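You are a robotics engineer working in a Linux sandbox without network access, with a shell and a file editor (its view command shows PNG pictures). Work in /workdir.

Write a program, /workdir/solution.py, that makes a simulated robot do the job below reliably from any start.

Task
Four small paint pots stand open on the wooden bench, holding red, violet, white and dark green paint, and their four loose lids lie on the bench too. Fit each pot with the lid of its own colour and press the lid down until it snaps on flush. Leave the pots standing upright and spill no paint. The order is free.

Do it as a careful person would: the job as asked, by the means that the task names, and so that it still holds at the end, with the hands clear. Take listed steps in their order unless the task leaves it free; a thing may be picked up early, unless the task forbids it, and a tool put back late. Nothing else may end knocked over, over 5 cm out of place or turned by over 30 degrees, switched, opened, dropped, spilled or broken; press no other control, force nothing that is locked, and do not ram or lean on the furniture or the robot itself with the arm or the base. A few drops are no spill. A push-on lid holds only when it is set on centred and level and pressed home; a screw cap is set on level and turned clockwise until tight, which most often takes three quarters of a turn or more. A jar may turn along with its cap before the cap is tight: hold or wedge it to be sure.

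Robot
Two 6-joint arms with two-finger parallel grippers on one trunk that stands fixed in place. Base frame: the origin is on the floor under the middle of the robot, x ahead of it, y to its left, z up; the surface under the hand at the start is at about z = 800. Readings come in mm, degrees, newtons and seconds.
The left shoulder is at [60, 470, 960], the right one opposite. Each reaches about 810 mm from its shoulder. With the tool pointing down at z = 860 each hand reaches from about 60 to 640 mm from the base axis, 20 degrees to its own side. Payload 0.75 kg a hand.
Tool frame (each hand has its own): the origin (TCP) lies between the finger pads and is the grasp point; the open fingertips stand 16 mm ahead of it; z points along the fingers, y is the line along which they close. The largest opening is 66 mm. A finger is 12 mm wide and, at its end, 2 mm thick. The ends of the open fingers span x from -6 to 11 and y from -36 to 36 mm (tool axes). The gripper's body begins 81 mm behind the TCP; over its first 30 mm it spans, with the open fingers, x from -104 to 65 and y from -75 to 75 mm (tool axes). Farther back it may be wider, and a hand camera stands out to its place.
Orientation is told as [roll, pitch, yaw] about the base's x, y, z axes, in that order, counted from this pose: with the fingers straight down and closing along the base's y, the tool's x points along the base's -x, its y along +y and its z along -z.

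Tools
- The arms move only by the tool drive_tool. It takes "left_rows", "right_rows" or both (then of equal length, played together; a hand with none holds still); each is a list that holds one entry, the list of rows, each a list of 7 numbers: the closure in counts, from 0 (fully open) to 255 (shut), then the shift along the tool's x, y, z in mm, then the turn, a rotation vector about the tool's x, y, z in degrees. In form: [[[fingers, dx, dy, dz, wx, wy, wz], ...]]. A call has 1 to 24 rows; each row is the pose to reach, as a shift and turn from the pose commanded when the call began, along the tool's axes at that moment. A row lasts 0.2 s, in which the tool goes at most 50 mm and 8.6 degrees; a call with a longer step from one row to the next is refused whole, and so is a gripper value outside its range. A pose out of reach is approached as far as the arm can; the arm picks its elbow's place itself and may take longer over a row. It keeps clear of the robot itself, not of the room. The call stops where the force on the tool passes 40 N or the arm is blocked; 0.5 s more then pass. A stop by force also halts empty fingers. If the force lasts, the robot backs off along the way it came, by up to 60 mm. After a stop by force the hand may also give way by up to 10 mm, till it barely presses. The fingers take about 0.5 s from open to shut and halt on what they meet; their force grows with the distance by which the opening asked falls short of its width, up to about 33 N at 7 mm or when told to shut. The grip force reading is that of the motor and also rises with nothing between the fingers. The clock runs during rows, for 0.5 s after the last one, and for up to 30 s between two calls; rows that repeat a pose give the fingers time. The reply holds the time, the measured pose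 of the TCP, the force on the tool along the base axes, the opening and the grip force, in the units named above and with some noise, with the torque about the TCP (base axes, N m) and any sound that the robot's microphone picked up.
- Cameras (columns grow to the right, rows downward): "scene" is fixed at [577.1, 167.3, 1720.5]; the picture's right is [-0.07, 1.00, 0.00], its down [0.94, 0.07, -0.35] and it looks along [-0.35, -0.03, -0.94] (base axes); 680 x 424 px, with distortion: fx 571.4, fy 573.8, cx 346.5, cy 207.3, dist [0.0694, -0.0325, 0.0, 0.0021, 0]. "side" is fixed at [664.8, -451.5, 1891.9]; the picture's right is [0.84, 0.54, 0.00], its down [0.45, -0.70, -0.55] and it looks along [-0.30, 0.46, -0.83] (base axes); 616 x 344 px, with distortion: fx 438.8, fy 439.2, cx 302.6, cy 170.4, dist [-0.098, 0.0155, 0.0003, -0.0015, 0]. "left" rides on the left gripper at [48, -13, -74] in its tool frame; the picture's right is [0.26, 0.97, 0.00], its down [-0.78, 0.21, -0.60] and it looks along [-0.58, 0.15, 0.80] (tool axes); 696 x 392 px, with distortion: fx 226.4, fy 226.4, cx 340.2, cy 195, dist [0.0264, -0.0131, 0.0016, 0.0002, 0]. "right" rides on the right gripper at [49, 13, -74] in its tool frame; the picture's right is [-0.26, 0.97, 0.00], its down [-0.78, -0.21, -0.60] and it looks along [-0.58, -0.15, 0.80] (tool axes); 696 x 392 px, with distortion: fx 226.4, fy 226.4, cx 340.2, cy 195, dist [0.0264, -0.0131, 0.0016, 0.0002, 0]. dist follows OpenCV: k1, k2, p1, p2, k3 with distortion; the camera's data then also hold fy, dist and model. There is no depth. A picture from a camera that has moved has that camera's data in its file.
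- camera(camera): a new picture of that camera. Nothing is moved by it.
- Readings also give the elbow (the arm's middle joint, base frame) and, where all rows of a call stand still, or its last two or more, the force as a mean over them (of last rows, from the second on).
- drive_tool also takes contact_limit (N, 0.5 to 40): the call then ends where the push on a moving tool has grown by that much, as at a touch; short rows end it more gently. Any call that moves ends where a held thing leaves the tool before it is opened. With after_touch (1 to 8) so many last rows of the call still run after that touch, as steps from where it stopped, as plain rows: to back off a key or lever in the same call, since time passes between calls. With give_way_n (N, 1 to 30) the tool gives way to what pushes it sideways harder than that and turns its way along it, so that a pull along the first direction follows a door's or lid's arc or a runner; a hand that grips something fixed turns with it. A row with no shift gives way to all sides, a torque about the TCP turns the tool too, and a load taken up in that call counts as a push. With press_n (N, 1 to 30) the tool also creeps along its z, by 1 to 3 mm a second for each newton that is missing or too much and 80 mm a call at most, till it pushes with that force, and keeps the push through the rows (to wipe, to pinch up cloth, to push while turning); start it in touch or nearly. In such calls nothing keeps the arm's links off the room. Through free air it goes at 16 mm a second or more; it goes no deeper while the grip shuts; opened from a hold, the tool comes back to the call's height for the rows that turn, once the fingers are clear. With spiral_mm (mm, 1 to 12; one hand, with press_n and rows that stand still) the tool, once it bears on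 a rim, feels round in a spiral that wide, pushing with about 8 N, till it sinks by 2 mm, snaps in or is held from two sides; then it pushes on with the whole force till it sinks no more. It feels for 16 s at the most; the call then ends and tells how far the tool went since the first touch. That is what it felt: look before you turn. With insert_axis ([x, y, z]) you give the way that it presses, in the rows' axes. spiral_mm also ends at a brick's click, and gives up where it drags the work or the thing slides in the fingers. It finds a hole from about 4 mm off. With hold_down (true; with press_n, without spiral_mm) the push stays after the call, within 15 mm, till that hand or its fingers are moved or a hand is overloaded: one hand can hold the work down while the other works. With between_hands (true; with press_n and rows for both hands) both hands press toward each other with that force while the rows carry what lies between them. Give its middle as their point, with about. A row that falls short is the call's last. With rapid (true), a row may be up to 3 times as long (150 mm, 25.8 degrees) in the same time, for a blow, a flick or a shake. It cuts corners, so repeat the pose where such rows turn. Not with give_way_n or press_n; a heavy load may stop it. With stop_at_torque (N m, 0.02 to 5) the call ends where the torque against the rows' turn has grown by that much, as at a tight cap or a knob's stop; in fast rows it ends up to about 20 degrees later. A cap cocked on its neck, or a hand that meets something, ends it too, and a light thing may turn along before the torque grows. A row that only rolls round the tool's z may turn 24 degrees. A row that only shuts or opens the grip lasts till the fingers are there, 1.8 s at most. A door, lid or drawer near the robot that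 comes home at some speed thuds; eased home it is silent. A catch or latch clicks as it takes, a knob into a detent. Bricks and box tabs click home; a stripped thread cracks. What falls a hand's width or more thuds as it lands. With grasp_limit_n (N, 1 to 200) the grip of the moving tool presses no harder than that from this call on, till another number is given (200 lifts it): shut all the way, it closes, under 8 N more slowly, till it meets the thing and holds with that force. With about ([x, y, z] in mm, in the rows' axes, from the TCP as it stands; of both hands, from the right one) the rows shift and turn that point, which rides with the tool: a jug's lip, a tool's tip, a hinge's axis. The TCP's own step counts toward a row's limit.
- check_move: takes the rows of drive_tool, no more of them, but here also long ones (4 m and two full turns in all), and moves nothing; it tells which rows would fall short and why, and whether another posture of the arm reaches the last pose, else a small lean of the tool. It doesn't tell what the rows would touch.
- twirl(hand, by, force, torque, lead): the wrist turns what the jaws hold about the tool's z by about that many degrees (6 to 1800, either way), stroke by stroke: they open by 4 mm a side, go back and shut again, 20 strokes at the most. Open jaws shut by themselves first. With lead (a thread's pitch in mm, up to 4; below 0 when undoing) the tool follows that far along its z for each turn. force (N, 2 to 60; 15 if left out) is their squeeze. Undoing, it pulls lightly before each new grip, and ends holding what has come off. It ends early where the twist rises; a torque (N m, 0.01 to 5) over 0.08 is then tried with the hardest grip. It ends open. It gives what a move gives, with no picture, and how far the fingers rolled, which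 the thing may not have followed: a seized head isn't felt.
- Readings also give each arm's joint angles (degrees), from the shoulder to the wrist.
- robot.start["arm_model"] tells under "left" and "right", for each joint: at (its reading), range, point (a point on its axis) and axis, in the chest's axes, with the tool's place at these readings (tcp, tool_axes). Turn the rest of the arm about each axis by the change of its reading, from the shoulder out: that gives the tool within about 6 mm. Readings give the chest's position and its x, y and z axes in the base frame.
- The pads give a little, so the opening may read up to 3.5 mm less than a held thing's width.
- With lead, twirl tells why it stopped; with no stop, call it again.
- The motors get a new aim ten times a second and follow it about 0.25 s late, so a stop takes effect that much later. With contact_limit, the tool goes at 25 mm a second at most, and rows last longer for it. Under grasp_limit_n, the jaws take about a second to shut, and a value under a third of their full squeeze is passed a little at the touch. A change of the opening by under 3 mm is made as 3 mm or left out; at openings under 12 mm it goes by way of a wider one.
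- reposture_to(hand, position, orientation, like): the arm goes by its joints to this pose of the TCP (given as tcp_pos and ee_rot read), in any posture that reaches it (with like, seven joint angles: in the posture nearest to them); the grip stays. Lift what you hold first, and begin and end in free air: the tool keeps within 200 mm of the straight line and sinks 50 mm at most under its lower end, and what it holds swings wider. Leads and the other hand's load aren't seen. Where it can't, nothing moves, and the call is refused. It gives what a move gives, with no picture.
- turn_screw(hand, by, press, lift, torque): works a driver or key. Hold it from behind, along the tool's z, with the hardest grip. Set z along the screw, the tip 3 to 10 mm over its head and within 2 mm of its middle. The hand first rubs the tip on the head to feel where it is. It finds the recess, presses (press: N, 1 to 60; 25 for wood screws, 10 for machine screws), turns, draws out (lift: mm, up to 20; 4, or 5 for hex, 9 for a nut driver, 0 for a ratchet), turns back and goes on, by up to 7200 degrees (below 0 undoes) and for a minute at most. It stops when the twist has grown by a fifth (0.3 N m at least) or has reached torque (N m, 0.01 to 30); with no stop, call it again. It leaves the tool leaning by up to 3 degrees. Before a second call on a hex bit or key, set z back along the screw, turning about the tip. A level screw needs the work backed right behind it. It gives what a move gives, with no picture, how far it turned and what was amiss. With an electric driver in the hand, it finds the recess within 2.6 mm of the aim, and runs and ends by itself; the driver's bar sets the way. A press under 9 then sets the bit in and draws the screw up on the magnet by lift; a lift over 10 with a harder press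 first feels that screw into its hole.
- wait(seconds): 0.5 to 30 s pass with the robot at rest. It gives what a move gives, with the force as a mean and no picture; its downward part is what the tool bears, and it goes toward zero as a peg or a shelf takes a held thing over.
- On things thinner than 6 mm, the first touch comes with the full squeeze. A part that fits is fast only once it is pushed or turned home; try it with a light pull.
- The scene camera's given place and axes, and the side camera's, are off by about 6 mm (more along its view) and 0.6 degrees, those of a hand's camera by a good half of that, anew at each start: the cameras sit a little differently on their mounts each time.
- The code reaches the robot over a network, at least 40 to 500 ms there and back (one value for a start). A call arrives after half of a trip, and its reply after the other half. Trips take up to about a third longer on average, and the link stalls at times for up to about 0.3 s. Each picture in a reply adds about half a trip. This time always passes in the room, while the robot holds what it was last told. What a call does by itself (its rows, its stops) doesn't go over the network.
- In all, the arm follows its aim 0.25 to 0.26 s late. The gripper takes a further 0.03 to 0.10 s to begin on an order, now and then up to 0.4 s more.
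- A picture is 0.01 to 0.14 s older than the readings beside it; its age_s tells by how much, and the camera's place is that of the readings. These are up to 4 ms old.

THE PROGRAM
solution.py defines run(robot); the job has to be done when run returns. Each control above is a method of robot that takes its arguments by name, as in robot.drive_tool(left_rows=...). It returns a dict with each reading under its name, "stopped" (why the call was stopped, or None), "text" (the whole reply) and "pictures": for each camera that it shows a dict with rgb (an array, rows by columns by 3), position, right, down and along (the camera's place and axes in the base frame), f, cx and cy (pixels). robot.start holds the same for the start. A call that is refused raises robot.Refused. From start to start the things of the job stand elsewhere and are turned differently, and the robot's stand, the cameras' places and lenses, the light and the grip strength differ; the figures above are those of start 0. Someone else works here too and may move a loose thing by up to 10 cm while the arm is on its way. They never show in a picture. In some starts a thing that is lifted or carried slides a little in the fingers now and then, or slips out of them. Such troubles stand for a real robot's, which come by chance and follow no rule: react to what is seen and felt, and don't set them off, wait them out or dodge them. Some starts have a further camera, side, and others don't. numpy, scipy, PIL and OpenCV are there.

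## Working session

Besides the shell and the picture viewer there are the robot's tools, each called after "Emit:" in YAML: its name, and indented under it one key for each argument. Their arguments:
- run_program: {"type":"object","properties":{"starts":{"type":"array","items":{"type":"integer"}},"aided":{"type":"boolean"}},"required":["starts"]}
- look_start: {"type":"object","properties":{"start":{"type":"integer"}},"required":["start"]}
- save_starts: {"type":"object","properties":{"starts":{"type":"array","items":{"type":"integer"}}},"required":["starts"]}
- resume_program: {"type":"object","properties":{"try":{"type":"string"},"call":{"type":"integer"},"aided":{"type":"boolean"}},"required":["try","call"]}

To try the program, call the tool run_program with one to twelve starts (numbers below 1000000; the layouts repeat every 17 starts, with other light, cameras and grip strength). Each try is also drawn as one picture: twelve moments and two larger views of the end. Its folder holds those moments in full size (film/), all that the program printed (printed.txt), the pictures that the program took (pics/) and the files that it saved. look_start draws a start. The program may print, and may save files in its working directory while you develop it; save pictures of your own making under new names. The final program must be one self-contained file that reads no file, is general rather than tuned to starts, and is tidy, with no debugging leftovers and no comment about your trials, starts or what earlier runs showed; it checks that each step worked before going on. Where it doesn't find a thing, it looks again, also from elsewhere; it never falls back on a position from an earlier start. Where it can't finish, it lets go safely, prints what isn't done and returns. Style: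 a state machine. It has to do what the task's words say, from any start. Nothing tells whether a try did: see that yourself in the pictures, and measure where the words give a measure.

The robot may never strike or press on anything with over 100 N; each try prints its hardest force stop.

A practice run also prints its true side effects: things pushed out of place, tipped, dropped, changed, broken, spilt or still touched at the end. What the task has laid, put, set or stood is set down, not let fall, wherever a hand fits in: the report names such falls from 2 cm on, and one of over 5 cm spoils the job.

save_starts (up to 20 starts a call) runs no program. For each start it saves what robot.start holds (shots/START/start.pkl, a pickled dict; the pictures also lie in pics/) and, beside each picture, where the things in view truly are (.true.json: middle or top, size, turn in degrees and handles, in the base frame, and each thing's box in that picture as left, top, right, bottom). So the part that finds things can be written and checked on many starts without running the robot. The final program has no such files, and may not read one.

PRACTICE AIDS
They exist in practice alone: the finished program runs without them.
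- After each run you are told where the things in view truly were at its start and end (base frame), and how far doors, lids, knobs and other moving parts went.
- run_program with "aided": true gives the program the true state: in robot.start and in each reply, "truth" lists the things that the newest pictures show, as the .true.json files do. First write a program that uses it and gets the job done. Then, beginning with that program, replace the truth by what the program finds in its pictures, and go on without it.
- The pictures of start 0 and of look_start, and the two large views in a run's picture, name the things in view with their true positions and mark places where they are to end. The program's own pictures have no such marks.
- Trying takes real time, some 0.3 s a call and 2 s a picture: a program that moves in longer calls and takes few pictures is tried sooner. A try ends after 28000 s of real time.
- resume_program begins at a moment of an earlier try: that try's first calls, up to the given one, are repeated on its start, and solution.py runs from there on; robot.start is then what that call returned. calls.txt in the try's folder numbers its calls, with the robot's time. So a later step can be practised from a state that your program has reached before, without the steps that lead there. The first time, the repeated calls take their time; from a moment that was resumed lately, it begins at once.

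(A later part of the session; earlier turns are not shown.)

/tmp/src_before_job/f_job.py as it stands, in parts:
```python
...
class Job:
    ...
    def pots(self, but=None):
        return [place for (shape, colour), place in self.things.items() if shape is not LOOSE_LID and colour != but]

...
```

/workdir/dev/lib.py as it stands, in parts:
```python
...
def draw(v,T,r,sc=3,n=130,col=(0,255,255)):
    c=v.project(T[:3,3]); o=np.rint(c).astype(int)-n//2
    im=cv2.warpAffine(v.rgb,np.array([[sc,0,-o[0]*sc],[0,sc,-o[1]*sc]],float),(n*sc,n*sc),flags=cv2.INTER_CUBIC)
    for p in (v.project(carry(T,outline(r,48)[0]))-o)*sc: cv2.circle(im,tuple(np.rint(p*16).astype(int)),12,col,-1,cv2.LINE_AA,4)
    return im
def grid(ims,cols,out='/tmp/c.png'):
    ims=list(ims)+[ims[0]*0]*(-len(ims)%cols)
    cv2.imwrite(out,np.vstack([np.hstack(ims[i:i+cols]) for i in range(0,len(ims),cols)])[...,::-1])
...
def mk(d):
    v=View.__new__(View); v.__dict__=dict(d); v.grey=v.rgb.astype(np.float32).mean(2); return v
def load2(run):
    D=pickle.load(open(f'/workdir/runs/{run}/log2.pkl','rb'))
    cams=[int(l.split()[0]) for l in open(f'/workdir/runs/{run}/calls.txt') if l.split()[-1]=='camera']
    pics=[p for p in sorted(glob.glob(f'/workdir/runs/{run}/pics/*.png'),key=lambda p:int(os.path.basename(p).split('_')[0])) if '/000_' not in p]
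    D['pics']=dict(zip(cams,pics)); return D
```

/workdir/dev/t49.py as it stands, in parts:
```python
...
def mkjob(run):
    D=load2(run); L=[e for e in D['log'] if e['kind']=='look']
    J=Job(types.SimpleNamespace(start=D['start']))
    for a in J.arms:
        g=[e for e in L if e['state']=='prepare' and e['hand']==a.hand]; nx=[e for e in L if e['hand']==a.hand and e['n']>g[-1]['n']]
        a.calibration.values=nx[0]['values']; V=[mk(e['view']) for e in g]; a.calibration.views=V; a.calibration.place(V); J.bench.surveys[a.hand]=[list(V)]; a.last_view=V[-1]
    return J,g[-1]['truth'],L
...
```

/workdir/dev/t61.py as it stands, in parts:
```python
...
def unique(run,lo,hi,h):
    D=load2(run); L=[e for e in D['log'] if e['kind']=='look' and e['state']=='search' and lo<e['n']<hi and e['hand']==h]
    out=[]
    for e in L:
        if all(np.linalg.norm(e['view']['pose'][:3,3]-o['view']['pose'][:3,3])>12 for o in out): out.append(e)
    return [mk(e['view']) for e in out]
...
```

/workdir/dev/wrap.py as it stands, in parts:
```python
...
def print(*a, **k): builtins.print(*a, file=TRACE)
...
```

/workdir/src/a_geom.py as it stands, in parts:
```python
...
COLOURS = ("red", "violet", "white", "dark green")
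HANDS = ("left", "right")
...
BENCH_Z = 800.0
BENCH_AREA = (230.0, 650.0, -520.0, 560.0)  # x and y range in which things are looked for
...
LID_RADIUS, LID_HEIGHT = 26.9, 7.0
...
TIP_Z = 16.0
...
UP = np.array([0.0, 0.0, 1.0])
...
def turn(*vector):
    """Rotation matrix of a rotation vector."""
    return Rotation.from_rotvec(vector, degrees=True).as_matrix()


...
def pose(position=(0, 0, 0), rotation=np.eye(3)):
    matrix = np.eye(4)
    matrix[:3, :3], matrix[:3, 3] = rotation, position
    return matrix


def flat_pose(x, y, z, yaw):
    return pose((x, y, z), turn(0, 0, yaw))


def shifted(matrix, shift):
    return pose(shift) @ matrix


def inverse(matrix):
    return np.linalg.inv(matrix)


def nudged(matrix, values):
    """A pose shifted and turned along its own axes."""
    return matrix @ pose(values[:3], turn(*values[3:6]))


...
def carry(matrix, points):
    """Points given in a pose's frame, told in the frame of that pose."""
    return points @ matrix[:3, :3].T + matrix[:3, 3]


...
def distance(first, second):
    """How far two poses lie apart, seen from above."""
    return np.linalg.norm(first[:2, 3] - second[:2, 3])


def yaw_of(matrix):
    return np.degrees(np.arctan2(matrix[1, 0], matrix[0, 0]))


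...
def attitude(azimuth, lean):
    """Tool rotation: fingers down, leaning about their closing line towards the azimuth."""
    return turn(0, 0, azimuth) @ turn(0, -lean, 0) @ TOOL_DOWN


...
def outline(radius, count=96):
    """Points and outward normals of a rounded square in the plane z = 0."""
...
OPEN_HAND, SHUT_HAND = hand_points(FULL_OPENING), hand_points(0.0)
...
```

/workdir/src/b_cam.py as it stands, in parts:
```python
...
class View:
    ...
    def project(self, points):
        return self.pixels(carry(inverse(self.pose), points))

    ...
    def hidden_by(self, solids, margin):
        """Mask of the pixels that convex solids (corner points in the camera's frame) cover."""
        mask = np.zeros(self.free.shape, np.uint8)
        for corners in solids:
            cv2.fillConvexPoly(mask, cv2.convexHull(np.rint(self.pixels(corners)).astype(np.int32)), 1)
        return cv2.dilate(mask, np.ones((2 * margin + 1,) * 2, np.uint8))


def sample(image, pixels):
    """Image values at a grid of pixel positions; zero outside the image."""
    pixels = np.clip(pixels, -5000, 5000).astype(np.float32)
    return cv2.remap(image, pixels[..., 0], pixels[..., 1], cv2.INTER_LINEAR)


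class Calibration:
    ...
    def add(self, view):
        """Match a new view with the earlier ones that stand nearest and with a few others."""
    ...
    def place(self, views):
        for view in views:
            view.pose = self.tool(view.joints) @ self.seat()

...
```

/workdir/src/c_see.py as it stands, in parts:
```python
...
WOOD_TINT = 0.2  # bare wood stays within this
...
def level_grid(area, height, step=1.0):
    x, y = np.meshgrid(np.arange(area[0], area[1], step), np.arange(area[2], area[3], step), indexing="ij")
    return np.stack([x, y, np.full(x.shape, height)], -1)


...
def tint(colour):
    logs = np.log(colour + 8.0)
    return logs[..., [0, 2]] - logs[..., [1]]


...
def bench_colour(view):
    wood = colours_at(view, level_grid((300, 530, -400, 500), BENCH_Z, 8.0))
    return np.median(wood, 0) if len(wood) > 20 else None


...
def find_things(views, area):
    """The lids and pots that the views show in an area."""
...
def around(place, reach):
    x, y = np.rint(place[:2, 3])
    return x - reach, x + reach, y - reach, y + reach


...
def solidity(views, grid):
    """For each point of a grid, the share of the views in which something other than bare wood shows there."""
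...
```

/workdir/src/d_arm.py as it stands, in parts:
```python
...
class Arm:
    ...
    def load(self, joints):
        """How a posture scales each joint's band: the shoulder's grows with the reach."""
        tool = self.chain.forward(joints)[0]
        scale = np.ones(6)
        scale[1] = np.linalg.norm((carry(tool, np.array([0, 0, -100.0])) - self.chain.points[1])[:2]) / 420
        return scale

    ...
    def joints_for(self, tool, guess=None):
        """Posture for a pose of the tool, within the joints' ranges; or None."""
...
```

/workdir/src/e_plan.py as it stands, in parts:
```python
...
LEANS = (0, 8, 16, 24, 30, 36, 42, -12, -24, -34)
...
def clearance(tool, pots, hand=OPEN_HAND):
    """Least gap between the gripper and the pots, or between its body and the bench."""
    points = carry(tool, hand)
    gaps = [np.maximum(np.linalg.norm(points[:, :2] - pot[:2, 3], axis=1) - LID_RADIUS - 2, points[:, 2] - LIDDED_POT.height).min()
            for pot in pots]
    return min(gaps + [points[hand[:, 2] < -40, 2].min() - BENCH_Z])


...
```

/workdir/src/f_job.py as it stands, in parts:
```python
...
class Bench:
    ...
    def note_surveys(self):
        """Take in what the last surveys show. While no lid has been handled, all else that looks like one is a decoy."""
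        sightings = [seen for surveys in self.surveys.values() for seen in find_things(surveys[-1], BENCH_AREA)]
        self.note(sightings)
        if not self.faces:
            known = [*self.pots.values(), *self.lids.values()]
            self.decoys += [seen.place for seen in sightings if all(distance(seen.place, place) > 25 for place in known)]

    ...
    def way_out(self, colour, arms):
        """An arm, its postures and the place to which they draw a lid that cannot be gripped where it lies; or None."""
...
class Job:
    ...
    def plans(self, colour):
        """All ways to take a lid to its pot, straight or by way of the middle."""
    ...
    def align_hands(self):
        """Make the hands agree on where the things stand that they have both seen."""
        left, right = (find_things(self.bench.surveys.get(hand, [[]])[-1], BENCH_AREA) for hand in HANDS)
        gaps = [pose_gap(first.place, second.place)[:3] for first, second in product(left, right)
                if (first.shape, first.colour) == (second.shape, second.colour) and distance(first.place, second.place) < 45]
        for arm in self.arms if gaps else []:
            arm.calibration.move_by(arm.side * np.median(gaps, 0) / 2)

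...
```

```bash
cd /workdir/dev; cat > t66.py <<'E'
from t49 import *
import lib
J,T,L=mkjob('034_start5')
for a in J.arms: a.calibration.shift=[e for e in L if e['hand']==a.hand][-1]['shift']; a.calibration.values=[e for e in L if e['hand']==a.hand][-1]['values']; a.calibration.place(a.calibration.views)
J.bench.note_surveys()
J.bench.pots['red']=flat_pose(396,228,859.6,0)
lid=flat_pose(513,-46,807,0); pots=list(J.bench.pots.values())
for a in J.arms:
  for length in (40,60,100):
    for bearing in range(0,360,20):
        places=[shifted(lid, turn(0, 0, bearing) @ [step, 0, 0]) for step in range(0, length + 1, 20)]
        if not all(distance(place, pot) > min(distance(lid, pot) - 2, 50) for place, pot in product(places, pots)): continue
        res=[]
        for az,lean in product(range(0,360,15),(0,12,24,30,36,48)):
            tools = [nudged(pose(place[:3, 3], attitude(az, lean)), [0, 0, -TIP_Z, 0, 0, 0]) for place in places]
            gap = min(clearance(tool, pots, SHUT_HAND) for tool in tools)
            if gap>1:
                qs=[a.joints_for(t) for t in tools]
                if all(q is not None and q[2]>20 for q in qs): res.append((az,lean,round(gap),int(min(q[2] for q in qs))))
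        if res: print(a.hand,length,bearing,places[-1][:2,3],res)
E
python3 t66.py
```

```text
left 40 140 [482.36 -20.29] [(330, 30, 6, 42)]
left 40 160 [475.41 -32.32] [(330, 30, 6, 42)]
left 60 140 [467.04  -7.43] [(330, 30, 6, 42)]
left 60 160 [456.62 -25.48] [(330, 30, 6, 42)]
left 100 140 [436.4   18.28] [(330, 30, 6, 42)]
left 100 160 [419.03 -11.8 ] [(330, 30, 6, 42)]
```

```bash
cd /workdir/dev; cat > t67.py <<'E'
from t49 import *
import lib
def path2(arm, places, pots, az=15, leans=LEANS[:7], least=3):
    options = []
    for azimuth, lean in product(range(0, 360, az), leans):
        tools = [nudged(pose(place[:3, 3], attitude(azimuth, lean)), [0, 0, -TIP_Z, 0, 0, 0]) for place in places]
        gap = min(clearance(tool, pots, SHUT_HAND) for tool in tools)
        if gap > least:
            options.append((min(gap, 16) - lean / 8, tools))
    for _, tools in sorted(options, key=lambda option: -option[0]):
        postures=[]
        for tool in tools:
            q=arm.joints_for(tool)
            if not (q is not None and q[2] > 25 and abs(q[5]) < 130): break
            postures.append(q)
        else: return postures
rng=np.random.default_rng(int(sys.argv[1])); old=lib.fingertip_path; cnt=Counter()
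for run in sys.argv[2:]:
    J,T,L=mkjob(run); J.align_hands(); J.bench.note_surveys(); pots=list(J.bench.pots.values())
    for k in range(25):
        c=COLOURS[rng.integers(4)]; b=rng.uniform(0,360); d=rng.uniform(53,100); p=J.bench.pots[c][:2,3]+d*np.array([np.cos(np.radians(b)),np.sin(np.radians(b))])
        lid=flat_pose(*p,807,rng.uniform(0,90))
        if p[0]>525 or min(distance(lid,q) for q in pots)<53: continue
        J.bench.lids={c:lid}
        if J.plans(c): cnt['plan']+=1; continue
        lib.fingertip_path=old; t=time.time(); w1=J.bench.way_out(c,J.arms); lib.fingertip_path=path2; t1=time.time(); w2=J.bench.way_out(c,J.arms)
        cnt[bool(w1),bool(w2)]+=1
        print(run,p,round(d),bool(w1),bool(w2),f'{t1-t:.1f} {time.time()-t1:.1f}',flush=True)
print(cnt)
E
(python3 t67.py 1 032_start122 032_start123 032_start125 032_start127 > /tmp/a.txt 2>&1 &); timeout 560 python3 t67.py 2 032_start128 032_start129 032_start131 032_start132; cat /tmp/a.txt
```

```text
032_start128 [ 510.49 -123.84] 62 True True 5.6 5.4
032_start128 [ 404.12 -213.61] 77 True True 2.4 2.3
032_start128 [ 431.44 -235.36] 79 True True 2.0 2.0
032_start131 [513.07 -50.84] 66 True True 4.1 3.8
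032_start131 [516.05 128.4 ] 64 True True 5.3 4.9
032_start131 [520.13  96.56] 60 True True 2.7 2.5
032_start132 [513.37 407.57] 56 True True 2.8 3.5
Counter({'plan': 57, (True, True): 7})
032_start122 [494.9   40.69] 60 True True 3.9 3.9
032_start122 [ 360.97 -211.27] 53 True True 1.9 2.0
032_start125 [490.67 -69.12] 54 True True 3.1 2.1
032_start127 [ 497.58 -189.74] 63 True True 3.2 2.4
032_start127 [ 402.83 -252.52] 55 True True 2.9 3.5
Counter({'plan': 75, (True, True): 5})
```

```bash
cd /workdir/dev; cat > t68.py <<'E'
from lib import *
CASES=[]
for run in ('034_start2','034_start5','034_start8','034_start12'):
    D=pickle.load(open(f'/workdir/runs/{run}/log2.pkl','rb'))
    for e in D['log']:
        if e['kind']=='upright':
            t=e['truth'][e['colour']+' pot lid']; pots=e['things'][:4]
            near=min(COLOURS,key=lambda c:np.linalg.norm(np.array(e['truth'][c+' paint pot']['centre'][:2])-t['centre'][:2]))
            tp=np.array(e['truth'][near+' paint pot']['centre'][:2]); mine=min(pots,key=lambda p:np.linalg.norm(p[:2,3]-tp))
            c=np.array(t['centre'][:2])+mine[:2,3]-tp
            CASES.append(dict(name=f"{run[9:]}/{e['colour'][:3]}",close=e['close'],views=e['views'],things=e['things'],area=e['area'],place=flat_pose(*c,827,yaw_of(e['place'])),tilt=t['tilt'],colour=e['colour']))
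            print(CASES[-1]['name'],e['close'],len(e['views']),c,round(yaw_of(e['place'])),t)
pickle.dump(CASES,open('/tmp/upright.pkl','wb'))
E
python3 t68.py; cat t60.py | head -30; cat t63.py | head -20
```

```text
2/dar False 17 [418. -53.] 149 {'name': 'dark green pot lid', 'centre': [419.0, -51.0, 825.0], 'size': [54.0, 54.0, 7.0], 'yaw': 56.0, 'tilt': 63, 'foot_top_z': [799.0, 851.0]}
2/dar False 17 [418. -53.] 149 {'name': 'dark green pot lid', 'centre': [419.0, -51.0, 825.0], 'size': [54.0, 54.0, 7.0], 'yaw': 56.0, 'tilt': 63, 'foot_top_z': [799.0, 851.0]}
2/dar True 2 [418. -53.] 149 {'name': 'dark green pot lid', 'centre': [419.0, -51.0, 825.0], 'size': [54.0, 54.0, 7.0], 'yaw': 56.0, 'tilt': 63, 'foot_top_z': [799.0, 851.0]}
2/vio False 17 [447. 109.] 91 {'name': 'violet pot lid', 'centre': [447.0, 113.0, 827.0], 'size': [54.0, 54.0, 7.0], 'yaw': -91.0, 'tilt': 72, 'foot_top_z': [800.0, 854.0]}
2/vio False 17 [447. 109.] 91 {'name': 'violet pot lid', 'centre': [447.0, 113.0, 827.0], 'size': [54.0, 54.0, 7.0], 'yaw': -91.0, 'tilt': 72, 'foot_top_z': [800.0, 854.0]}
2/vio True 3 [447. 109.] 91 {'name': 'violet pot lid', 'centre': [447.0, 113.0, 827.0], 'size': [54.0, 54.0, 7.0], 'yaw': -91.0, 'tilt': 72, 'foot_top_z': [800.0, 854.0]}
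5/dar False 17 [429. -92.] -164 {'name': 'dark green pot lid', 'centre': [423.0, -92.0, 827.0], 'size': [54.0, 54.0, 7.0], 'yaw': 106.0, 'tilt': 74, 'foot_top_z': [800.0, 854.0]}
5/dar False 17 [429. -92.] -164 {'name': 'dark green pot lid', 'centre': [423.0, -92.0, 827.0], 'size': [54.0, 54.0, 7.0], 'yaw': 106.0, 'tilt': 74, 'foot_top_z': [800.0, 854.0]}
5/dar True 3 [429. -92.] -164 {'name': 'dark green pot lid', 'centre': [423.0, -92.0, 827.0], 'size': [54.0, 54.0, 7.0], 'yaw': 106.0, 'tilt': 74, 'foot_top_z': [800.0, 854.0]}
5/whi False 17 [ 407. -175.] 155 {'name': 'white pot lid', 'centre': [403.0, -174.0, 827.0], 'size': [54.0, 54.0, 7.0], 'yaw': 65.0, 'tilt': 90, 'foot_top_z': [798.0, 856.0]}
5/whi False 17 [ 407. -175.] 155 {'name': 'white pot lid', 'centre': [403.0, -174.0, 827.0], 'size': [54.0, 54.0, 7.0], 'yaw': 65.0, 'tilt': 90, 'foot_top_z': [798.0, 856.0]}
5/whi True 3 [ 407. -175.] 155 {'name': 'white pot lid', 'centre': [403.0, -174.0, 827.0], 'size': [54.0, 54.0, 7.0], 'yaw': 65.0, 'tilt': 90, 'foot_top_z': [798.0, 856.0]}
5/red False 17 [417. 256.] 24 {'name': 'red pot lid', 'centre': [410.0, 257.0, 826.0], 'size': [54.0, 54.0, 7.0], 'yaw': -66.0, 'tilt': 68, 'foot_top_z': [799.0, 853.0]}
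5/red False 17 [417. 256.] 24 {'name': 'red pot lid', 'centre': [410.0, 257.0, 826.0], 'size': [54.0, 54.0, 7.0], 'yaw': -66.0, 'tilt': 68, 'foot_top_z': [799.0, 853.0]}
5/red True 3 [417. 256.] 24 {'name': 'red pot lid', 'centre': [410.0, 257.0, 826.0], 'size': [54.0, 54.0, 7.0], 'yaw': -66.0, 'tilt': 68, 'foot_top_z': [799.0, 853.0]}
8/whi False 17 [ 440. -250.] -79 {'name': 'white pot lid', 'centre': [437.0, -254.0, 826.0], 'size': [54.0, 54.0, 7.0], 'yaw': -169.0, 'tilt': 69, 'foot_top_z': [799.0, 854.0]}
8/whi False 17 [ 440. -250.] -79 {'name': 'white pot lid', 'centre': [437.0, -254.0, 826.0], 'size': [54.0, 54.0, 7.0], 'yaw': -169.0, 'tilt': 69, 'foot_top_z': [799.0, 854.0]}
8/whi True 3 [ 440. -250.] -79 {'name': 'white pot lid', 'centre': [437.0, -254.0, 826.0], 'size': [54.0, 54.0, 7.0], 'yaw': -169.0, 'tilt': 69, 'foot_top_z': [799.0, 854.0]}
8/red False 17 [386. -83.] 137 {'name': 'red pot lid', 'centre': [383.0, -86.0, 827.0], 'size': [54.0, 54.0, 7.0], 'yaw': 46.0, 'tilt': 90, 'foot_top_z': [798.0, 856.0]}
8/red False 17 [386. -83.] 137 {'name': 'red pot lid', 'centre': [383.0, -86.0, 827.0], 'size': [54.0, 54.0, 7.0], 'yaw': 46.0, 'tilt': 90, 'foot_top_z': [798.0, 856.0]}
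8/red True 3 [386. -83.] 137 {'name': 'red pot lid', 'centre': [383.0, -86.0, 827.0], 'size': [54.0, 54.0, 7.0], 'yaw': 46.0, 'tilt': 90, 'foot_top_z': [798.0, 856.0]}
12/whi False 17 [ 379. -300.] -90 {'name': 'white pot lid', 'centre': [386.0, -295.0, 825.0], 'size': [54.0, 54.0, 7.0], 'yaw': -87.0, 'tilt': 63, 'foot_top_z': [800.0, 851.0]}
12/whi False 17 [ 379. -300.] -90 {'name': 'white pot lid', 'centre': [386.0, -295.0, 825.0], 'size': [54.0, 54.0, 7.0], 'yaw': -87.0, 'tilt': 63, 'foot_top_z': [800.0, 851.0]}
12/whi True 3 [ 379. -300.] -90 {'name': 'white pot lid', 'centre': [386.0, -295.0, 825.0], 'size': [54.0, 54.0, 7.0], 'yaw': -87.0, 'tilt': 63, 'foot_top_z': [800.0, 851.0]}
12/dar False 17 [ 398. -227.] 85 {'name': 'dark green pot lid', 'centre': [404.0, -221.0, 827.0], 'size': [54.0, 54.0, 7.0], 'yaw': -4.0, 'tilt': 72, 'foot_top_z': [800.0, 853.0]}
12/dar False 17 [ 398. -227.] 85 {'name': 'dark green pot lid', 'centre': [404.0, -221.0, 827.0], 'size': [54.0, 54.0, 7.0], 'yaw': -4.0, 'tilt': 72, 'foot_top_z': [800.0, 853.0]}
12/dar True 3 [ 398. -227.] 85 {'name': 'dark green pot lid', 'centre': [404.0, -221.0, 827.0], 'size': [54.0, 54.0, 7.0], 'yaw': -4.0, 'tilt': 72, 'foot_top_z': [800.0, 853.0]}
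12/red False 17 [458. 210.] 80 {'name': 'red pot lid', 'centre': [458.0, 216.0, 826.0], 'size': [54.0, 54.0, 7.0], 'yaw': -8.0, 'tilt': 69, 'foot_top_z': [799.0, 853.0]}
12/red False 17 [458. 210.] 80 {'name': 'red pot lid', 'centre': [458.0, 216.0, 826.0], 'size': [54.0, 54.0, 7.0], 'yaw': -8.0, 'tilt': 69, 'foot_top_z': [799.0, 853.0]}
12/red True 3 [458. 210.] 80 {'name': 'red pot lid', 'centre': [458.0, 216.0, 826.0], 'size': [54.0, 54.0, 7.0], 'yaw': -8.0, 'tilt': 69, 'foot_top_z': [799.0, 853.0]}
from lib import *
CASES=(('033_start5',(405,233,827),700,900),('033_start12',(481,103,827),150,330),('032_start124',(453,-138,823),143,260))
def searches(run,lo,hi):
    D=load2(run); L=[e for e in D['log'] if e['kind']=='look' and e['state']=='search' and lo<e['n']<hi]
    G=[]
    for e in L:
        if not G or G[-1][-1]['hand']!=e['hand'] or e['n']-G[-1][-1]['n']>4 or len(G[-1])>=7 : G.append([])
        G[-1].append(e)
    return G
def solid(views,grid):
    hits,cover=np.zeros(grid.shape[:2]),np.zeros(grid.shape[:2])
    for view in views:
        wood=bench_colour(view)
        if wood is None: continue
        odd=(np.linalg.norm(tint(cv2.GaussianBlur(view.rgb.astype(np.float32),(0,0),0.8))-tint(wood),axis=2)>WOOD_TINT).astype(np.uint8)
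        odd=cv2.morphologyEx(odd,cv2.MORPH_CLOSE,np.ones((5,5),np.uint8))
        px=view.project(grid); seen=sample(view.free,px)
        hits+=seen*sample(odd.astype(np.float32),px); cover+=seen
    return hits/(cover+0.3)
if __name__=='__main__':
  ims=[]
  for run,p,lo,hi in CASES:
    G=searches(run,lo,hi); print(run,[(g[0]['hand'],len(g)) for g in G])
    for g in G[:6]:
        V=[mk(e['view']) for e in g]
        s=np.mean([solid(V,level_grid(around(flat_pose(*p,0),100),z,1.0)) for z in (822,827,832)],0)
        im=cv2.applyColorMap(np.clip((s-0.5)*510,0,255).astype(np.uint8),cv2.COLORMAP_VIRIDIS)[::-1,::-1,::-1].copy(); cv2.circle(im,(100,100),2,(255,0,0),-1); cv2.putText(im,g[0]['hand'],(5,15),0,0.5,(255,255,255)); ims.append(im)
    ims+=[ims[0]*0]*(-len(ims)%6)
  grid(ims,6)
from t49 import *
import builtins
TR=builtins.print
trace=lambda *a,**k:None; LOG=[]
exec(open('standtest.py').read())
J,T,L=mkjob('032_start124'); J.align_hands(); J.bench.note_surveys()
for a in J.arms:
    J.arm=a; a.grip=planned_grip(42)
    for k in range(6):
        t=time.time(); r=stand_station(J)
        if r:
            q,lid,b,tilt=r; p=flat_pose(*(lid[:3,3]-3.5*lid[:3,2])[:2],827,b); jj,lean=pinch(a,p,list(J.bench.pots.values()))
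            print(a.hand,lid[:3,3],round(b),tilt,q.round(),'pinch',lean,jj if jj is None else jj.round(),round(time.time()-t,1))
        else: print('none')
```

```bash
cd /workdir/dev; cat > t69.py <<'E'
from lib import *
C=pickle.load(open('/tmp/upright.pkl','rb'))
ims=[]
for c in C:
    if c['close']:
        T=nudged(c['place'],[0,0,0,0,c['tilt'],0]); V=[mk(v) for v in c['views']]
        row=[draw(v,T,LID_RADIUS,sc=2,n=110) for v in V]; row+=[row[0]*0]*(3-len(row)); cv2.putText(row[0],c['name'],(3,14),0,0.5,(255,255,0)); ims+=row
grid(ims,6)
E
python3 t69.py
```

```text
(no output)
```

View /tmp/c.png

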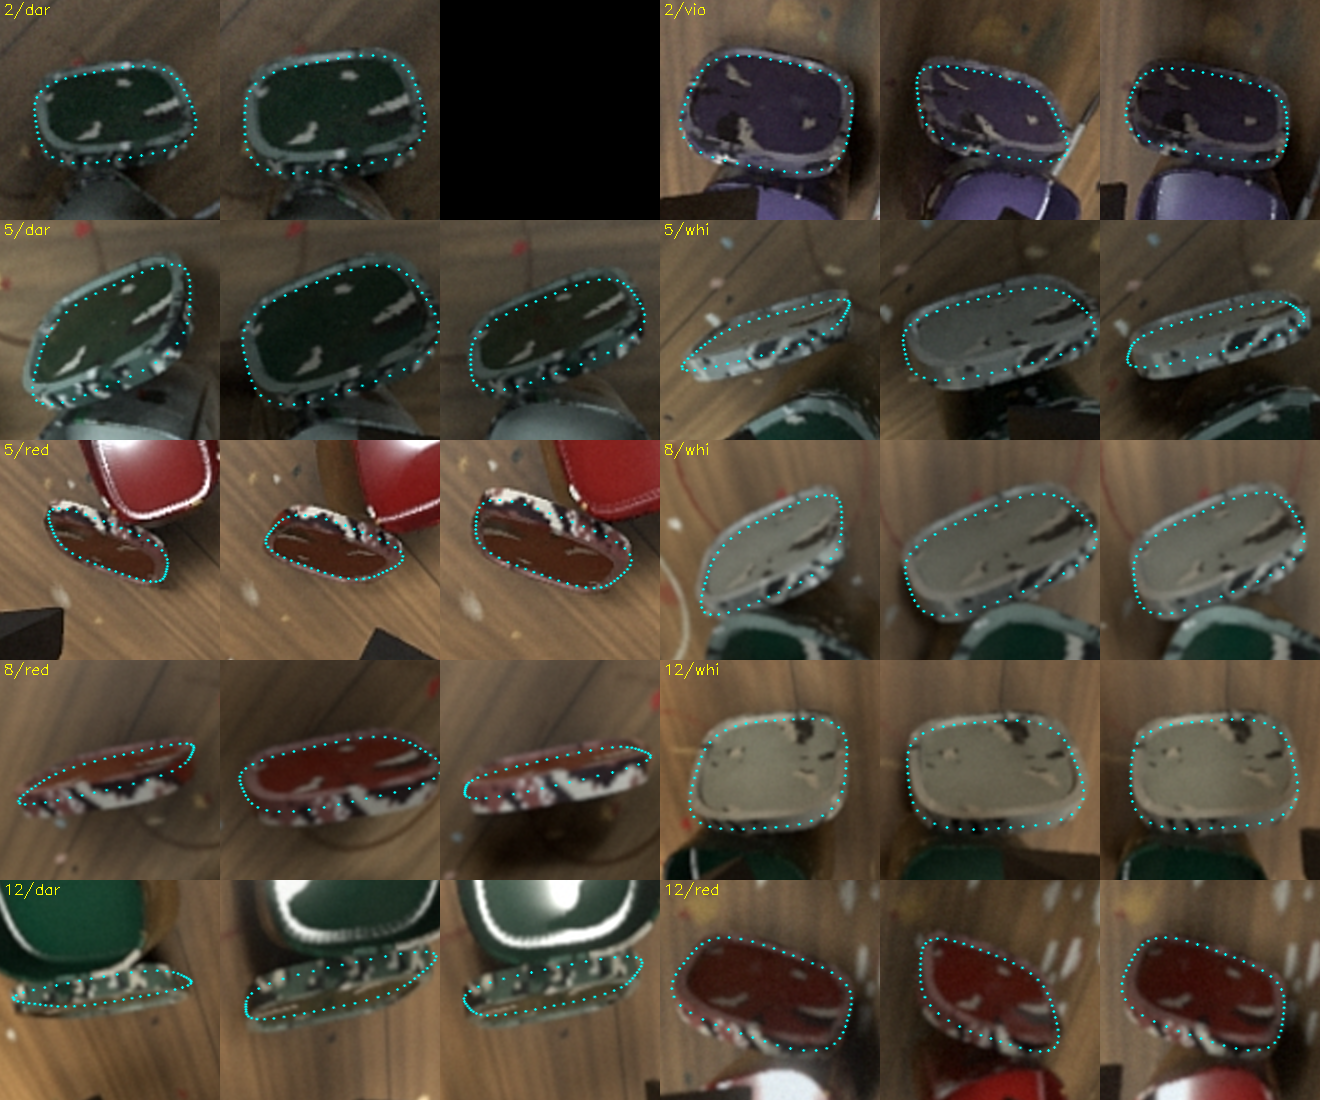

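```bash
cd /workdir/dev; cat > t70.py <<'E'
from t61 import unique, CASES as NAT
from lib import *
C=pickle.load(open('/tmp/upright.pkl','rb'))
if len(C)==33:
    for (run,p,lo,hi),tilt in zip(NAT,(90,90,50)):
        D=load2(run); 
        for h in HANDS:
            V=unique(run,lo,hi,h); found=find_things(V[:7],BENCH_AREA)
            C.append(dict(name=run[4:],close=False,views=[{k:x for k,x in v.__dict__.items() if k!='grey'} for v in V],things=None,area=BENCH_AREA,place=flat_pose(*p,0),tilt=tilt,colour=None))
            print(run,h,len(V),[(s.shape.name,s.colour,s.place[:2,3]) for s in find_things(V,BENCH_AREA)])
    pickle.dump(C,open('/tmp/upright.pkl','wb'))
ims=[]
for c in C:
    V=[mk(v) for v in c['views']]
    s=np.stack([solidity(V,level_grid(around(c['place'],70),z,1.0)) for z in (815,827,842)],-1)
    im=np.clip((s-0.5)*510,0,255).astype(np.uint8)[::-1,::-1].copy(); cv2.circle(im,(70,70),2,(255,0,255),-1); cv2.putText(im,c['name']+'c'*c['close'],(3,12),0,0.4,(255,255,0)); ims.append(im)
grid(ims,9)
E
python3 t70.py
```

```text
(no output)
```

View /tmp/c.png

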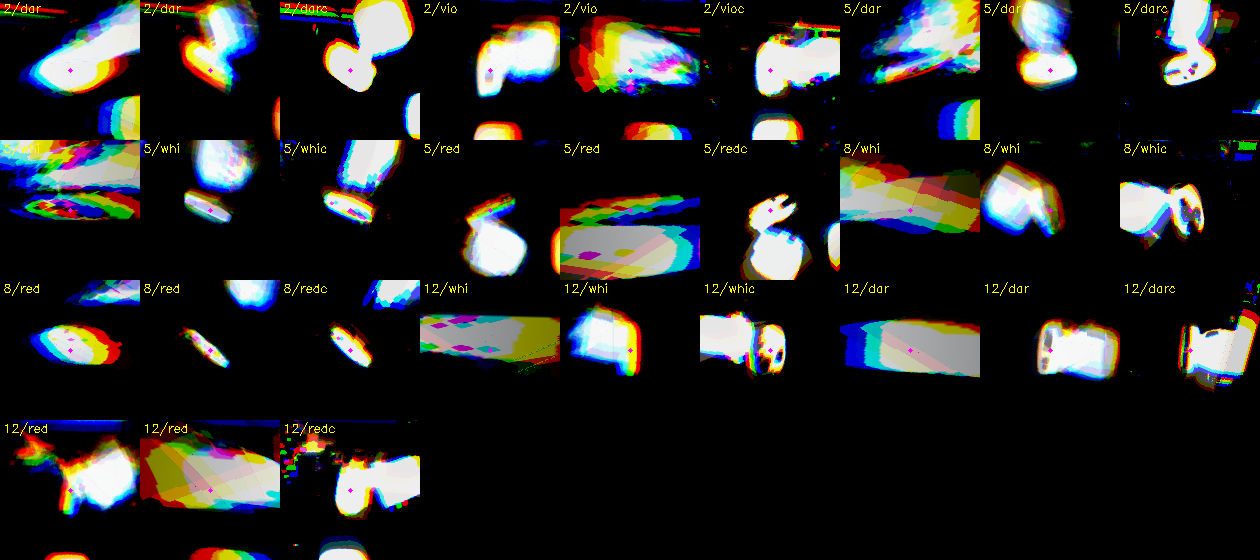

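```bash
cd /workdir/dev; sed -i 's/len(C)==33/len(C)==30/' t70.py; python3 t70.py
```

```text
033_start5 left 16 [('pot', 'violet', array([460.,  79.])), ('lidded pot', 'red', array([374., 249.])), ('lidded pot', 'white', array([466., -92.]))]
033_start5 right 16 [('lidded pot', 'dark green', array([ 445., -186.])), ('lidded pot', 'white', array([467., -92.])), ('pot', 'violet', array([461.,  79.]))]
033_start12 left 16 [('pot', 'violet', array([469.,  65.])), ('pot', 'white', array([458., -15.])), ('pot', 'red', array([467., 169.])), ('lid', 'white', array([ 368., -142.])), ('lid', 'violet', array([371., 215.]))]
033_start12 right 15 [('lidded pot', 'dark green', array([ 388., -263.])), ('pot', 'violet', array([472.,  64.])), ('pot', 'white', array([458., -16.])), ('lid', 'white', array([ 365., -144.])), ('lid', 'violet', array([372., 211.]))]
032_start124 left 16 [('pot', 'violet', array([460.,  78.])), ('pot', 'red', array([376., 248.])), ('lidded pot', 'white', array([467., -93.])), ('lid', 'violet', array([376., 168.])), ('lid', 'red', array([376.,  48.]))]
032_start124 right 17 [('lidded pot', 'white', array([467., -92.])), ('pot', 'dark green', array([ 447., -187.])), ('pot', 'violet', array([460.,  78.])), ('lid', 'red', array([376.,  48.])), ('lid', 'violet', array([377., 169.]))]
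```

```bash
cd /workdir/dev; cat > t71.py <<'E'
from lib import *
C=pickle.load(open('/tmp/upright.pkl','rb'))
NT={'start5':[(460,79),(374,249),(466,-92),(445,-186)],'start12':[(469,65),(458,-15),(467,169),(388,-263),(368,-142),(371,215)],'start124':[(460,78),(376,248),(467,-93),(447,-187),(376,168),(376,48)]}
for c in C:
    if c['things'] is None: c['things']=[flat_pose(*p,860,0) for p in NT[c['name']]]
def upright(views, area, things, z=(824,836), front=12, show=None):
    grid = level_grid(np.add(area, [-40, 40, -40, 40]), 0.0, 2.0)
    solid = np.mean([solidity(views, grid + h * UP) for h in z], 0).astype(np.float32)**3
    known = np.min([np.linalg.norm(grid[..., :2] - p[:2, 3], axis=-1) for p in things], 0) < 27
    x, y = np.mgrid[-40:41:2, -40:41:2]
    best=(0,None)
    for yaw in range(0, 360, 10):
        u, v = np.abs(x*0)+x * np.cos(np.radians(yaw)) + y * np.sin(np.radians(yaw)), np.abs(-x * np.sin(np.radians(yaw)) + y * np.cos(np.radians(yaw)))
        parts = (np.abs(u) < 3) & (v < 24), (np.abs(u) < 5) & (v > 30) & (v < 38), (u > front-4) & (u < front+4) & (v < 24)
        f=lambda im,k: cv2.filter2D(im.astype(np.float32), -1, (k / k.sum()).astype(np.float32))
        s = (f(solid*~known, parts[0]) - f(solid, parts[1]) - f(solid, parts[2]))[20:-20, 20:-20]
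        i, j = np.unravel_index(s.argmax(), s.shape)
        if s[i, j] > best[0]: best = s[i, j], flat_pose(*grid[20 + i, 20 + j, :2], 827, yaw)
    return best
def err(c,r):
    if r[1] is None: return 'none'
    d=inverse(c['place'])@r[1]; return f"{r[0]:.2f} d {d[0,3]:6.1f} {d[1,3]:6.1f} {(yaw_of(d)+90)%180-90:4.0f}"
if __name__=='__main__':
  k=0
  while k<len(C):
    c=C[k]; out=[]; R=[]
    for h in (0,1):
        V=[mk(v) for v in C[k+h]['views']]; t=time.time(); r=upright(V,(250,560,-450,500),C[k+h]['things']); R.append((r[0],V,r[1])); out.append(err(c,r))
    k+=2
    if k<len(C) and C[k]['close']:
        _,V,p=max(R,key=lambda r:r[0]); W=[mk(v) for v in C[k]['views']]
        out+=[err(c,upright(X,around(c['place'],25),C[k]['things'])) for X in (W,V+W)]; k+=1
    print(f"{c['name']:9}",c['tilt'],' | '.join(out),f'{time.time()-t:.1f}s')
E
python3 t71.py
```

```text
2/dar     63 0.76 d   15.2    5.7   31 | 0.70 d   -2.9   -2.9   -9 | 0.84 d    7.5    1.1   -9 | 0.72 d    8.6   -0.6   -9 2.7s
2/vio     72 0.79 d    5.0    2.9   -1 | 0.68 d -208.3  -79.7  -81 | 0.86 d    7.0    0.9   -1 | 0.83 d    7.0    2.9   -1 2.3s
5/dar     74 0.66 d -144.2 -114.7  -26 | 0.81 d    7.8    1.9   -6 | 0.82 d    5.1   -0.4    4 | 0.82 d    7.0   -1.0   -6 2.8s
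5/whi     90 0.67 d  -19.9 -263.8   15 | 0.72 d    1.2   -5.0   -5 | 0.78 d   -4.1   -3.0    5 | 0.73 d    1.2   -5.0   -5 2.8s
5/red     68 0.69 d   28.2 -231.0  -34 | 0.63 d  -54.3 -413.2  -14 | 0.78 d    2.3   -2.1    6 | 0.64 d   -4.0   -1.5   -4 2.5s
8/whi     69 0.69 d -337.3  161.6   69 | 0.70 d -135.1  122.1   89 | 0.64 d    5.5    2.0    9 | 0.43 d   -8.3    4.7   -1 2.5s
8/red     90 0.77 d   -6.9  -13.2   43 | 0.74 d   -0.8   -2.1    3 | 0.86 d    0.1    1.4    3 | 0.84 d    0.1    1.4    3 2.3s
12/whi    63 0.65 d -399.9  151.3   80 | 0.87 d   -2.0    3.0   -0 | 0.72 d    7.0   -1.0   -0 | 0.71 d    1.0    1.0   -0 2.9s
12/dar    72 0.65 d  337.5 -102.1   85 | 0.64 d  132.2 -118.6  -75 | 0.73 d   -3.1    0.7   -5 | 0.72 d   -3.1    0.7   -5 2.9s
12/red    69 0.66 d  -94.3  -89.2   90 | 0.66 d -297.6 -122.1  -70 | 0.84 d    4.8    1.8   10 | 0.81 d    5.1   -0.1   10 2.7s
start5    90 0.78 d    9.0   -1.0    0 | 0.64 d  131.0 -377.0   10 1.3s
start12   90 0.71 d   -3.0   -5.0  -80 | 0.61 d   47.0 -209.0   10 1.0s
start124  50 0.69 d   83.0  196.0  -10 | 0.61 d   81.0  -10.0   10 1.1s
```

```bash
cd /workdir/dev; cat > t72.py <<'E'
from t71 import *
def solid2(views, grid, things, prior=0.3):
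    hits, cover = np.zeros((2, *grid.shape[:2]))
    rim = outline(LID_RADIUS + 1, 24)[0]
    solids = [np.r_[carry(place, rim), carry(place, rim) * [1, 1, 0] + BENCH_Z * UP] for place in things]
    for view in views:
        wood = bench_colour(view)
        if wood is not None:
            odd = np.linalg.norm(tint(cv2.GaussianBlur(view.rgb, (0, 0), 0.8)) - tint(wood), axis=2) > WOOD_TINT
            pixels = view.project(grid)
            local=[carry(inverse(view.pose), solid) for solid in solids]
            free = view.free & (1-view.hidden_by([l for l in local if l[:,2].min()>20], 2))
            weight = sample(free, pixels) * np.minimum(view.focus[0] / np.linalg.norm(view.pose[:3, 3] - grid, axis=2), 1) ** 2
            hits += weight * sample(cv2.morphologyEx(odd.astype(np.float32), cv2.MORPH_CLOSE, np.ones((CL, CL))), pixels)
            cover += weight
    return hits / (cover + prior)
CL=9
for c in C:
    if c['colour'] is None:
        c['things']=[flat_pose(*p,807 if k>3 else 863,0) for k,p in enumerate(NT[c['name']])]
if __name__=='__main__':
  ims=[]
  for c in C:
    V=[mk(v) for v in c['views']]
    s=np.stack([solid2(V,level_grid(around(c['place'],70),z,1.0),c['things'][:6]) for z in (815,827,842)],-1)
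    im=np.clip((s-0.4)*425,0,255).astype(np.uint8)[::-1,::-1].copy(); cv2.circle(im,(70,70),2,(255,0,255),-1); cv2.putText(im,c['name']+'c'*c['close'],(3,12),0,0.4,(255,255,0)); ims.append(im)
    if not c['close']: print(c['name'],len(c['things']),[p[:3,3].round() for p in c['things']][4:])
  grid(ims,9)
E
python3 t72.py
```

```text
2/dar 7 [array([370.,  98., 807.]), array([372., 218., 807.]), array([ 369., -141.,  807.])]
2/dar 7 [array([370.,  98., 807.]), array([372., 218., 807.]), array([ 369., -141.,  807.])]
2/vio 6 [array([370.,  97., 807.]), array([ 370., -141.,  807.])]
2/vio 6 [array([370.,  97., 807.]), array([ 370., -141.,  807.])]
5/dar 7 [array([376.,  49., 807.]), array([377., 169., 807.]), array([ 375., -190.,  807.])]
5/dar 7 [array([376.,  49., 807.]), array([377., 169., 807.]), array([ 375., -190.,  807.])]
5/whi 6 [array([376.,  49., 807.]), array([377., 169., 807.])]
5/whi 6 [array([376.,  49., 807.]), array([377., 169., 807.])]
5/red 6 [array([377., 169., 807.]), array([513., -46., 807.])]
5/red 6 [array([377., 169., 807.]), array([513., -46., 807.])]
8/whi 6 [array([373., 102., 807.]), array([371., 222., 807.])]
8/whi 6 [array([373., 102., 807.]), array([371., 222., 807.])]
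8/red 5 [array([371., 222., 807.])]
8/red 5 [array([371., 222., 807.])]
12/whi 7 [array([370.,  95., 807.]), array([371., 214., 807.]), array([369., -24., 807.])]
12/whi 7 [array([370.,  95., 807.]), array([371., 214., 807.]), array([369., -24., 807.])]
12/dar 7 [array([369.,  95., 807.]), array([370., 214., 807.]), array([459., -16., 860.])]
12/dar 7 [array([369.,  95., 807.]), array([370., 214., 807.]), array([459., -16., 860.])]
12/red 6 [array([370., 214., 807.]), array([459., -16., 860.])]
12/red 6 [array([370., 214., 807.]), array([459., -16., 860.])]
start5 4 []
start5 4 []
start12 6 [array([ 368., -142.,  807.]), array([371., 215., 807.])]
start12 6 [array([ 368., -142.,  807.]), array([371., 215., 807.])]
start124 6 [array([376., 168., 807.]), array([376.,  48., 807.])]
start124 6 [array([376., 168., 807.]), array([376.,  48., 807.])]
```

View /tmp/c.png

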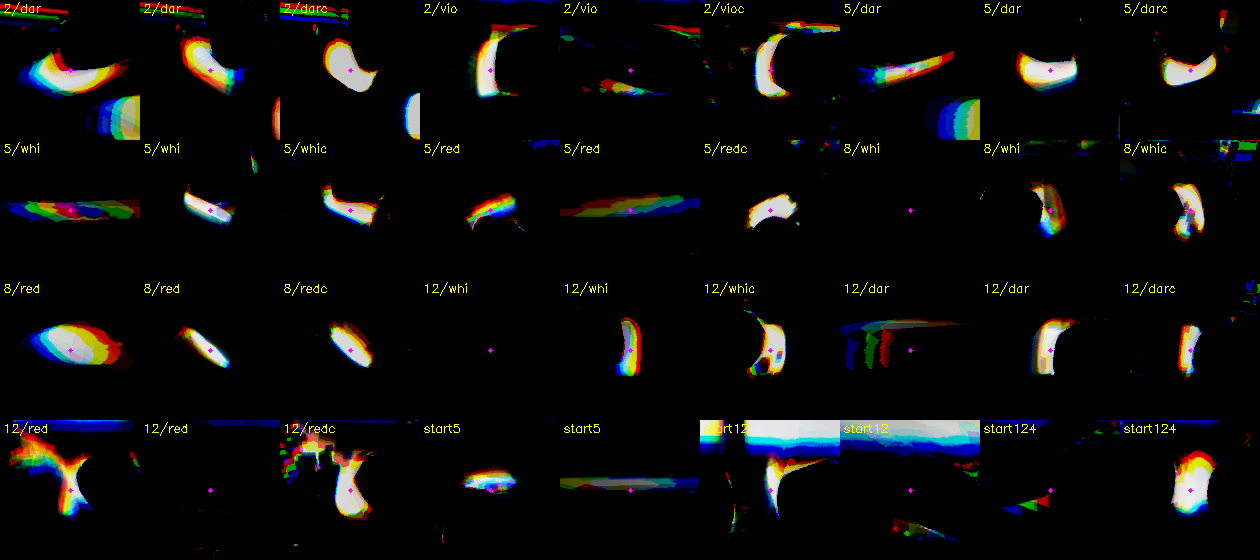

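```bash
cd /workdir/dev; cat > t73.py <<'E'
from t72 import *
import t72
def upright(views, area, things, z=(824,834,844), pw=2, sw=1.0, side=(10,18), prior=0.3):
    grid = level_grid(np.add(area, [-40, 40, -40, 40]), 0.0, 2.0)
    solid = np.mean([solid2(views, grid + h * UP, things, prior) for h in z], 0).astype(np.float32)**pw
    offsets = level_grid((-40,41,-40,41),0.0,2.0)
    best=(0,None)
    for yaw in range(0, 180, 5):
        u, v, _ = np.abs(offsets @ turn(0,0,yaw)).transpose(2,0,1)
        bar, ends, sides = (u < 3) & (v < 24), (u < 6) & (v > 29) & (v < 38), (u > side[0]) & (u < side[1]) & (v < 28)
        s = cv2.filter2D(solid, -1, (bar/bar.sum() - ends/ends.sum() - sw*sides/sides.sum()).astype(np.float32))[20:-20, 20:-20]
        i, j = np.unravel_index(s.argmax(), s.shape)
        if s[i, j] > best[0]: best = s[i, j], flat_pose(*grid[20 + i, 20 + j, :2], 827, yaw)
    return best
for kw in ({},dict(pw=1,prior=0.1),dict(z=(830,),pw=3,prior=0.1)):
  print(kw); k=0
  while k<len(C):
    c=C[k]; out=[]; R=[]
    for h in (0,1):
        V=[mk(v) for v in C[k+h]['views']]; t=time.time(); r=upright(V,(250,560,-450,500),C[k+h]['things'],**kw); R.append((r[0],V,r[1])); out.append(err(c,r))
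    k+=2
    if k<len(C) and C[k]['close']:
        _,V,p=max(R,key=lambda r:r[0]); W=[mk(v) for v in C[k]['views']]
        out+=[err(c,upright(X,around(c['place'],25),C[k]['things'],**kw)) for X in (W,V+W)]; k+=1
    print(f"{c['name']:9}",c['tilt'],' | '.join(out),f'{time.time()-t:.1f}s')
E
python3 t73.py
```

```text
{}
2/dar     63 0.51 d   17.4   -9.4    1 | 0.56 d   -5.0    0.5   -9 | 0.54 d    1.4   -0.3  -14 | 0.60 d   -4.1    1.0   -9 3.4s
2/vio     72 0.65 d    3.0    3.0    4 | 0.26 d  -10.6   23.2   79 | 0.67 d    5.0   -1.1   -1 | 0.68 d    3.0   -1.0   -6 3.0s
5/dar     74 0.49 d   -1.8   -9.9   -6 | 0.69 d    2.9   -0.8  -16 | 0.69 d    2.6   -1.8   -1 | 0.72 d    2.6   -1.8  -16 2.3s
5/whi     90 0.25 d   76.3 -371.4   -0 | 0.82 d    0.4   -3.1   -5 | 0.73 d    2.2   -2.3    5 | 0.85 d    1.3   -0.5   -0 2.0s
5/red     68 0.55 d   -3.3   -5.1   -9 | 0.22 d   -6.1  -21.3   -4 | 0.73 d   -2.1   -2.3   -4 | 0.71 d   -4.0   -1.5   -4 2.3s
8/whi     69 0.27 d -473.7  141.3   54 | 0.49 d   -4.3   -1.2   -1 | 0.60 d    3.9    4.3   19 | 0.50 d   -5.1   -0.0   -6 2.7s
8/red     90 0.36 d   -3.6   -2.0   -2 | 0.81 d   -0.7    0.7   -2 | 0.77 d   -1.4    0.1   -2 | 0.85 d   -1.4    0.1    3 3.0s
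12/whi    63 0.26 d -543.9  109.4   90 | 0.61 d   -2.0   -1.0   -5 | 0.67 d    5.0    1.0    5 | 0.59 d   -1.0    1.0   -0 2.1s
12/dar    72 0.27 d  477.2  -47.3  -85 | 0.69 d   -1.0   -0.1    5 | 0.71 d   -1.1    0.9   -5 | 0.78 d   -1.1    0.9    5 2.1s
12/red    69 0.52 d   -4.3    1.3   10 | 0.14 d -316.0 -133.4  -15 | 0.57 d    1.2   -0.8   15 | 0.54 d   -1.2    0.8   15 2.1s
start5    90 0.78 d    7.0   -1.0    5 | 0.24 d    7.0  -29.0   15 1.1s
start12   90 0.60 d    1.0   -3.0  -85 | 0.14 d  -43.0  -21.0  -15 1.0s
start124  50 0.28 d   41.0  330.0  -30 | 0.48 d    3.0   -8.0  -90 1.1s
{'pw': 1, 'prior': 0.1}
2/dar     63 0.49 d    4.6   15.6   71 | 0.41 d   -2.6    4.3   16 | 0.64 d    4.8    1.7    1 | 0.49 d   -1.4    0.3  -29 1.9s
2/vio     72 0.56 d    3.0    3.0    4 | 0.50 d   -4.7   21.1   74 | 0.69 d    5.0    0.9    4 | 0.55 d    3.0    1.0    4 2.0s
5/dar     74 0.52 d   -1.0  -14.3  -16 | 0.49 d    4.0    3.0    4 | 0.74 d    2.6   -1.8   -6 | 0.60 d   -1.2   -0.7  -16 2.0s
5/whi     90 0.40 d   99.1  159.5   25 | 0.83 d    0.4   -3.1   -0 | 0.81 d    2.2   -2.3   -0 | 0.82 d    2.2   -2.3   -0 3.0s
5/red     68 0.67 d   -2.5   -3.3   -9 | 0.45 d   -7.7  -25.0    1 | 0.85 d   -2.1   -2.3   -4 | 0.75 d   -4.0   -1.5   -4 3.2s
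8/whi     69 0.52 d  -10.5 -189.5   79 | 0.56 d   -4.3   -1.2   -6 | 0.69 d    4.3    6.3   19 | 0.54 d   -5.1   -0.0   -6 2.5s
8/red     90 0.47 d  -32.9  232.6   43 | 0.72 d   -0.7    0.7   -2 | 0.76 d   -1.4    0.1   -2 | 0.75 d   -0.1   -1.4   -2 2.5s
12/whi    63 0.21 d -391.9  111.3  -50 | 0.78 d   -2.0    1.0   -0 | 0.76 d    7.0    1.0    5 | 0.63 d   -1.0    1.0   -0 2.3s
12/dar    72 0.42 d   19.3  -24.4   85 | 0.68 d   -0.8   -2.1    5 | 0.87 d   -0.9   -1.1   -5 | 0.75 d   -0.9   -1.1    5 2.5s
12/red    69 0.44 d   -3.9   -0.7   20 | 0.13 d   73.6  150.6   90 | 0.48 d    1.2   -0.8   15 | 0.42 d   -2.8   -1.5   20 2.2s
start5    90 0.78 d    7.0   -1.0    5 | 0.49 d    7.0  -29.0   15 1.1s
start12   90 0.51 d   -1.0   -3.0  -80 | 0.27 d  -43.0  -21.0  -15 1.1s
start124  50 0.37 d -203.0 -146.0    0 | 0.44 d    5.0  -12.0  -90 1.1s
{'z': (830,), 'pw': 3, 'prior': 0.1}
2/dar     63 0.63 d   -0.3   19.7   61 | 0.75 d   -3.9   -1.2   -4 | 0.60 d    4.8    1.7    1 | 0.74 d   -4.8   -1.7   -9 0.8s
2/vio     72 0.78 d    3.0    3.0    4 | 0.44 d    3.3   20.9   89 | 0.75 d    3.0    3.0    9 | 0.78 d    3.0    3.0    4 0.8s
5/dar     74 0.62 d   -1.0  -14.3  -16 | 0.76 d    2.9   -0.8  -16 | 0.79 d    2.6   -1.8   -1 | 0.79 d    0.7   -1.2  -16 0.8s
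5/whi     90 0.51 d   13.2  -21.4   -0 | 0.88 d    0.4   -3.1   -5 | 0.84 d    1.3   -0.5    5 | 0.90 d    0.4   -3.1   -5 1.3s
5/red     68 0.78 d   -1.7   -1.4   -4 | 0.40 d   -2.1  -12.2    1 | 0.82 d   -2.1   -2.3   -4 | 0.88 d   -3.1    0.3    1 1.2s
8/whi     69 0.45 d -343.2   -4.4  -11 | 0.62 d   -4.3   -1.2    4 | 0.72 d    4.3    6.3   19 | 0.55 d   -5.1   -0.0   -6 1.4s
8/red     90 0.47 d   -4.2  -16.1   53 | 0.90 d   -0.7    0.7   -2 | 0.88 d   -2.9   -1.3   -2 | 0.92 d   -0.1   -1.4   -2 1.2s
12/whi    63 0.38 d -543.9  109.4   90 | 0.84 d   -0.0   -1.0   -5 | 0.80 d    5.0    1.0    5 | 0.82 d    1.0    1.0    5 0.8s
12/dar    72 0.45 d   43.2   -0.1    5 | 0.79 d   -1.0   -0.1    5 | 0.84 d   -0.9   -1.1    0 | 0.87 d   -1.1    0.9    5 0.8s
12/red    69 0.78 d   -2.3    1.6    5 | 0.25 d -315.0 -139.3  -15 | 0.64 d    2.8    1.5   10 | 0.77 d   -1.5    2.8   10 0.8s
start5    90 0.85 d    9.0   -1.0    0 | 0.41 d    5.0  -23.0   10 0.5s
start12   90 0.75 d    3.0   -5.0  -90 | 0.26 d   47.0 -345.0  -15 0.4s
start124  50 0.36 d -203.0 -148.0   -5 | 0.56 d    7.0  -12.0  -90 0.5s
```

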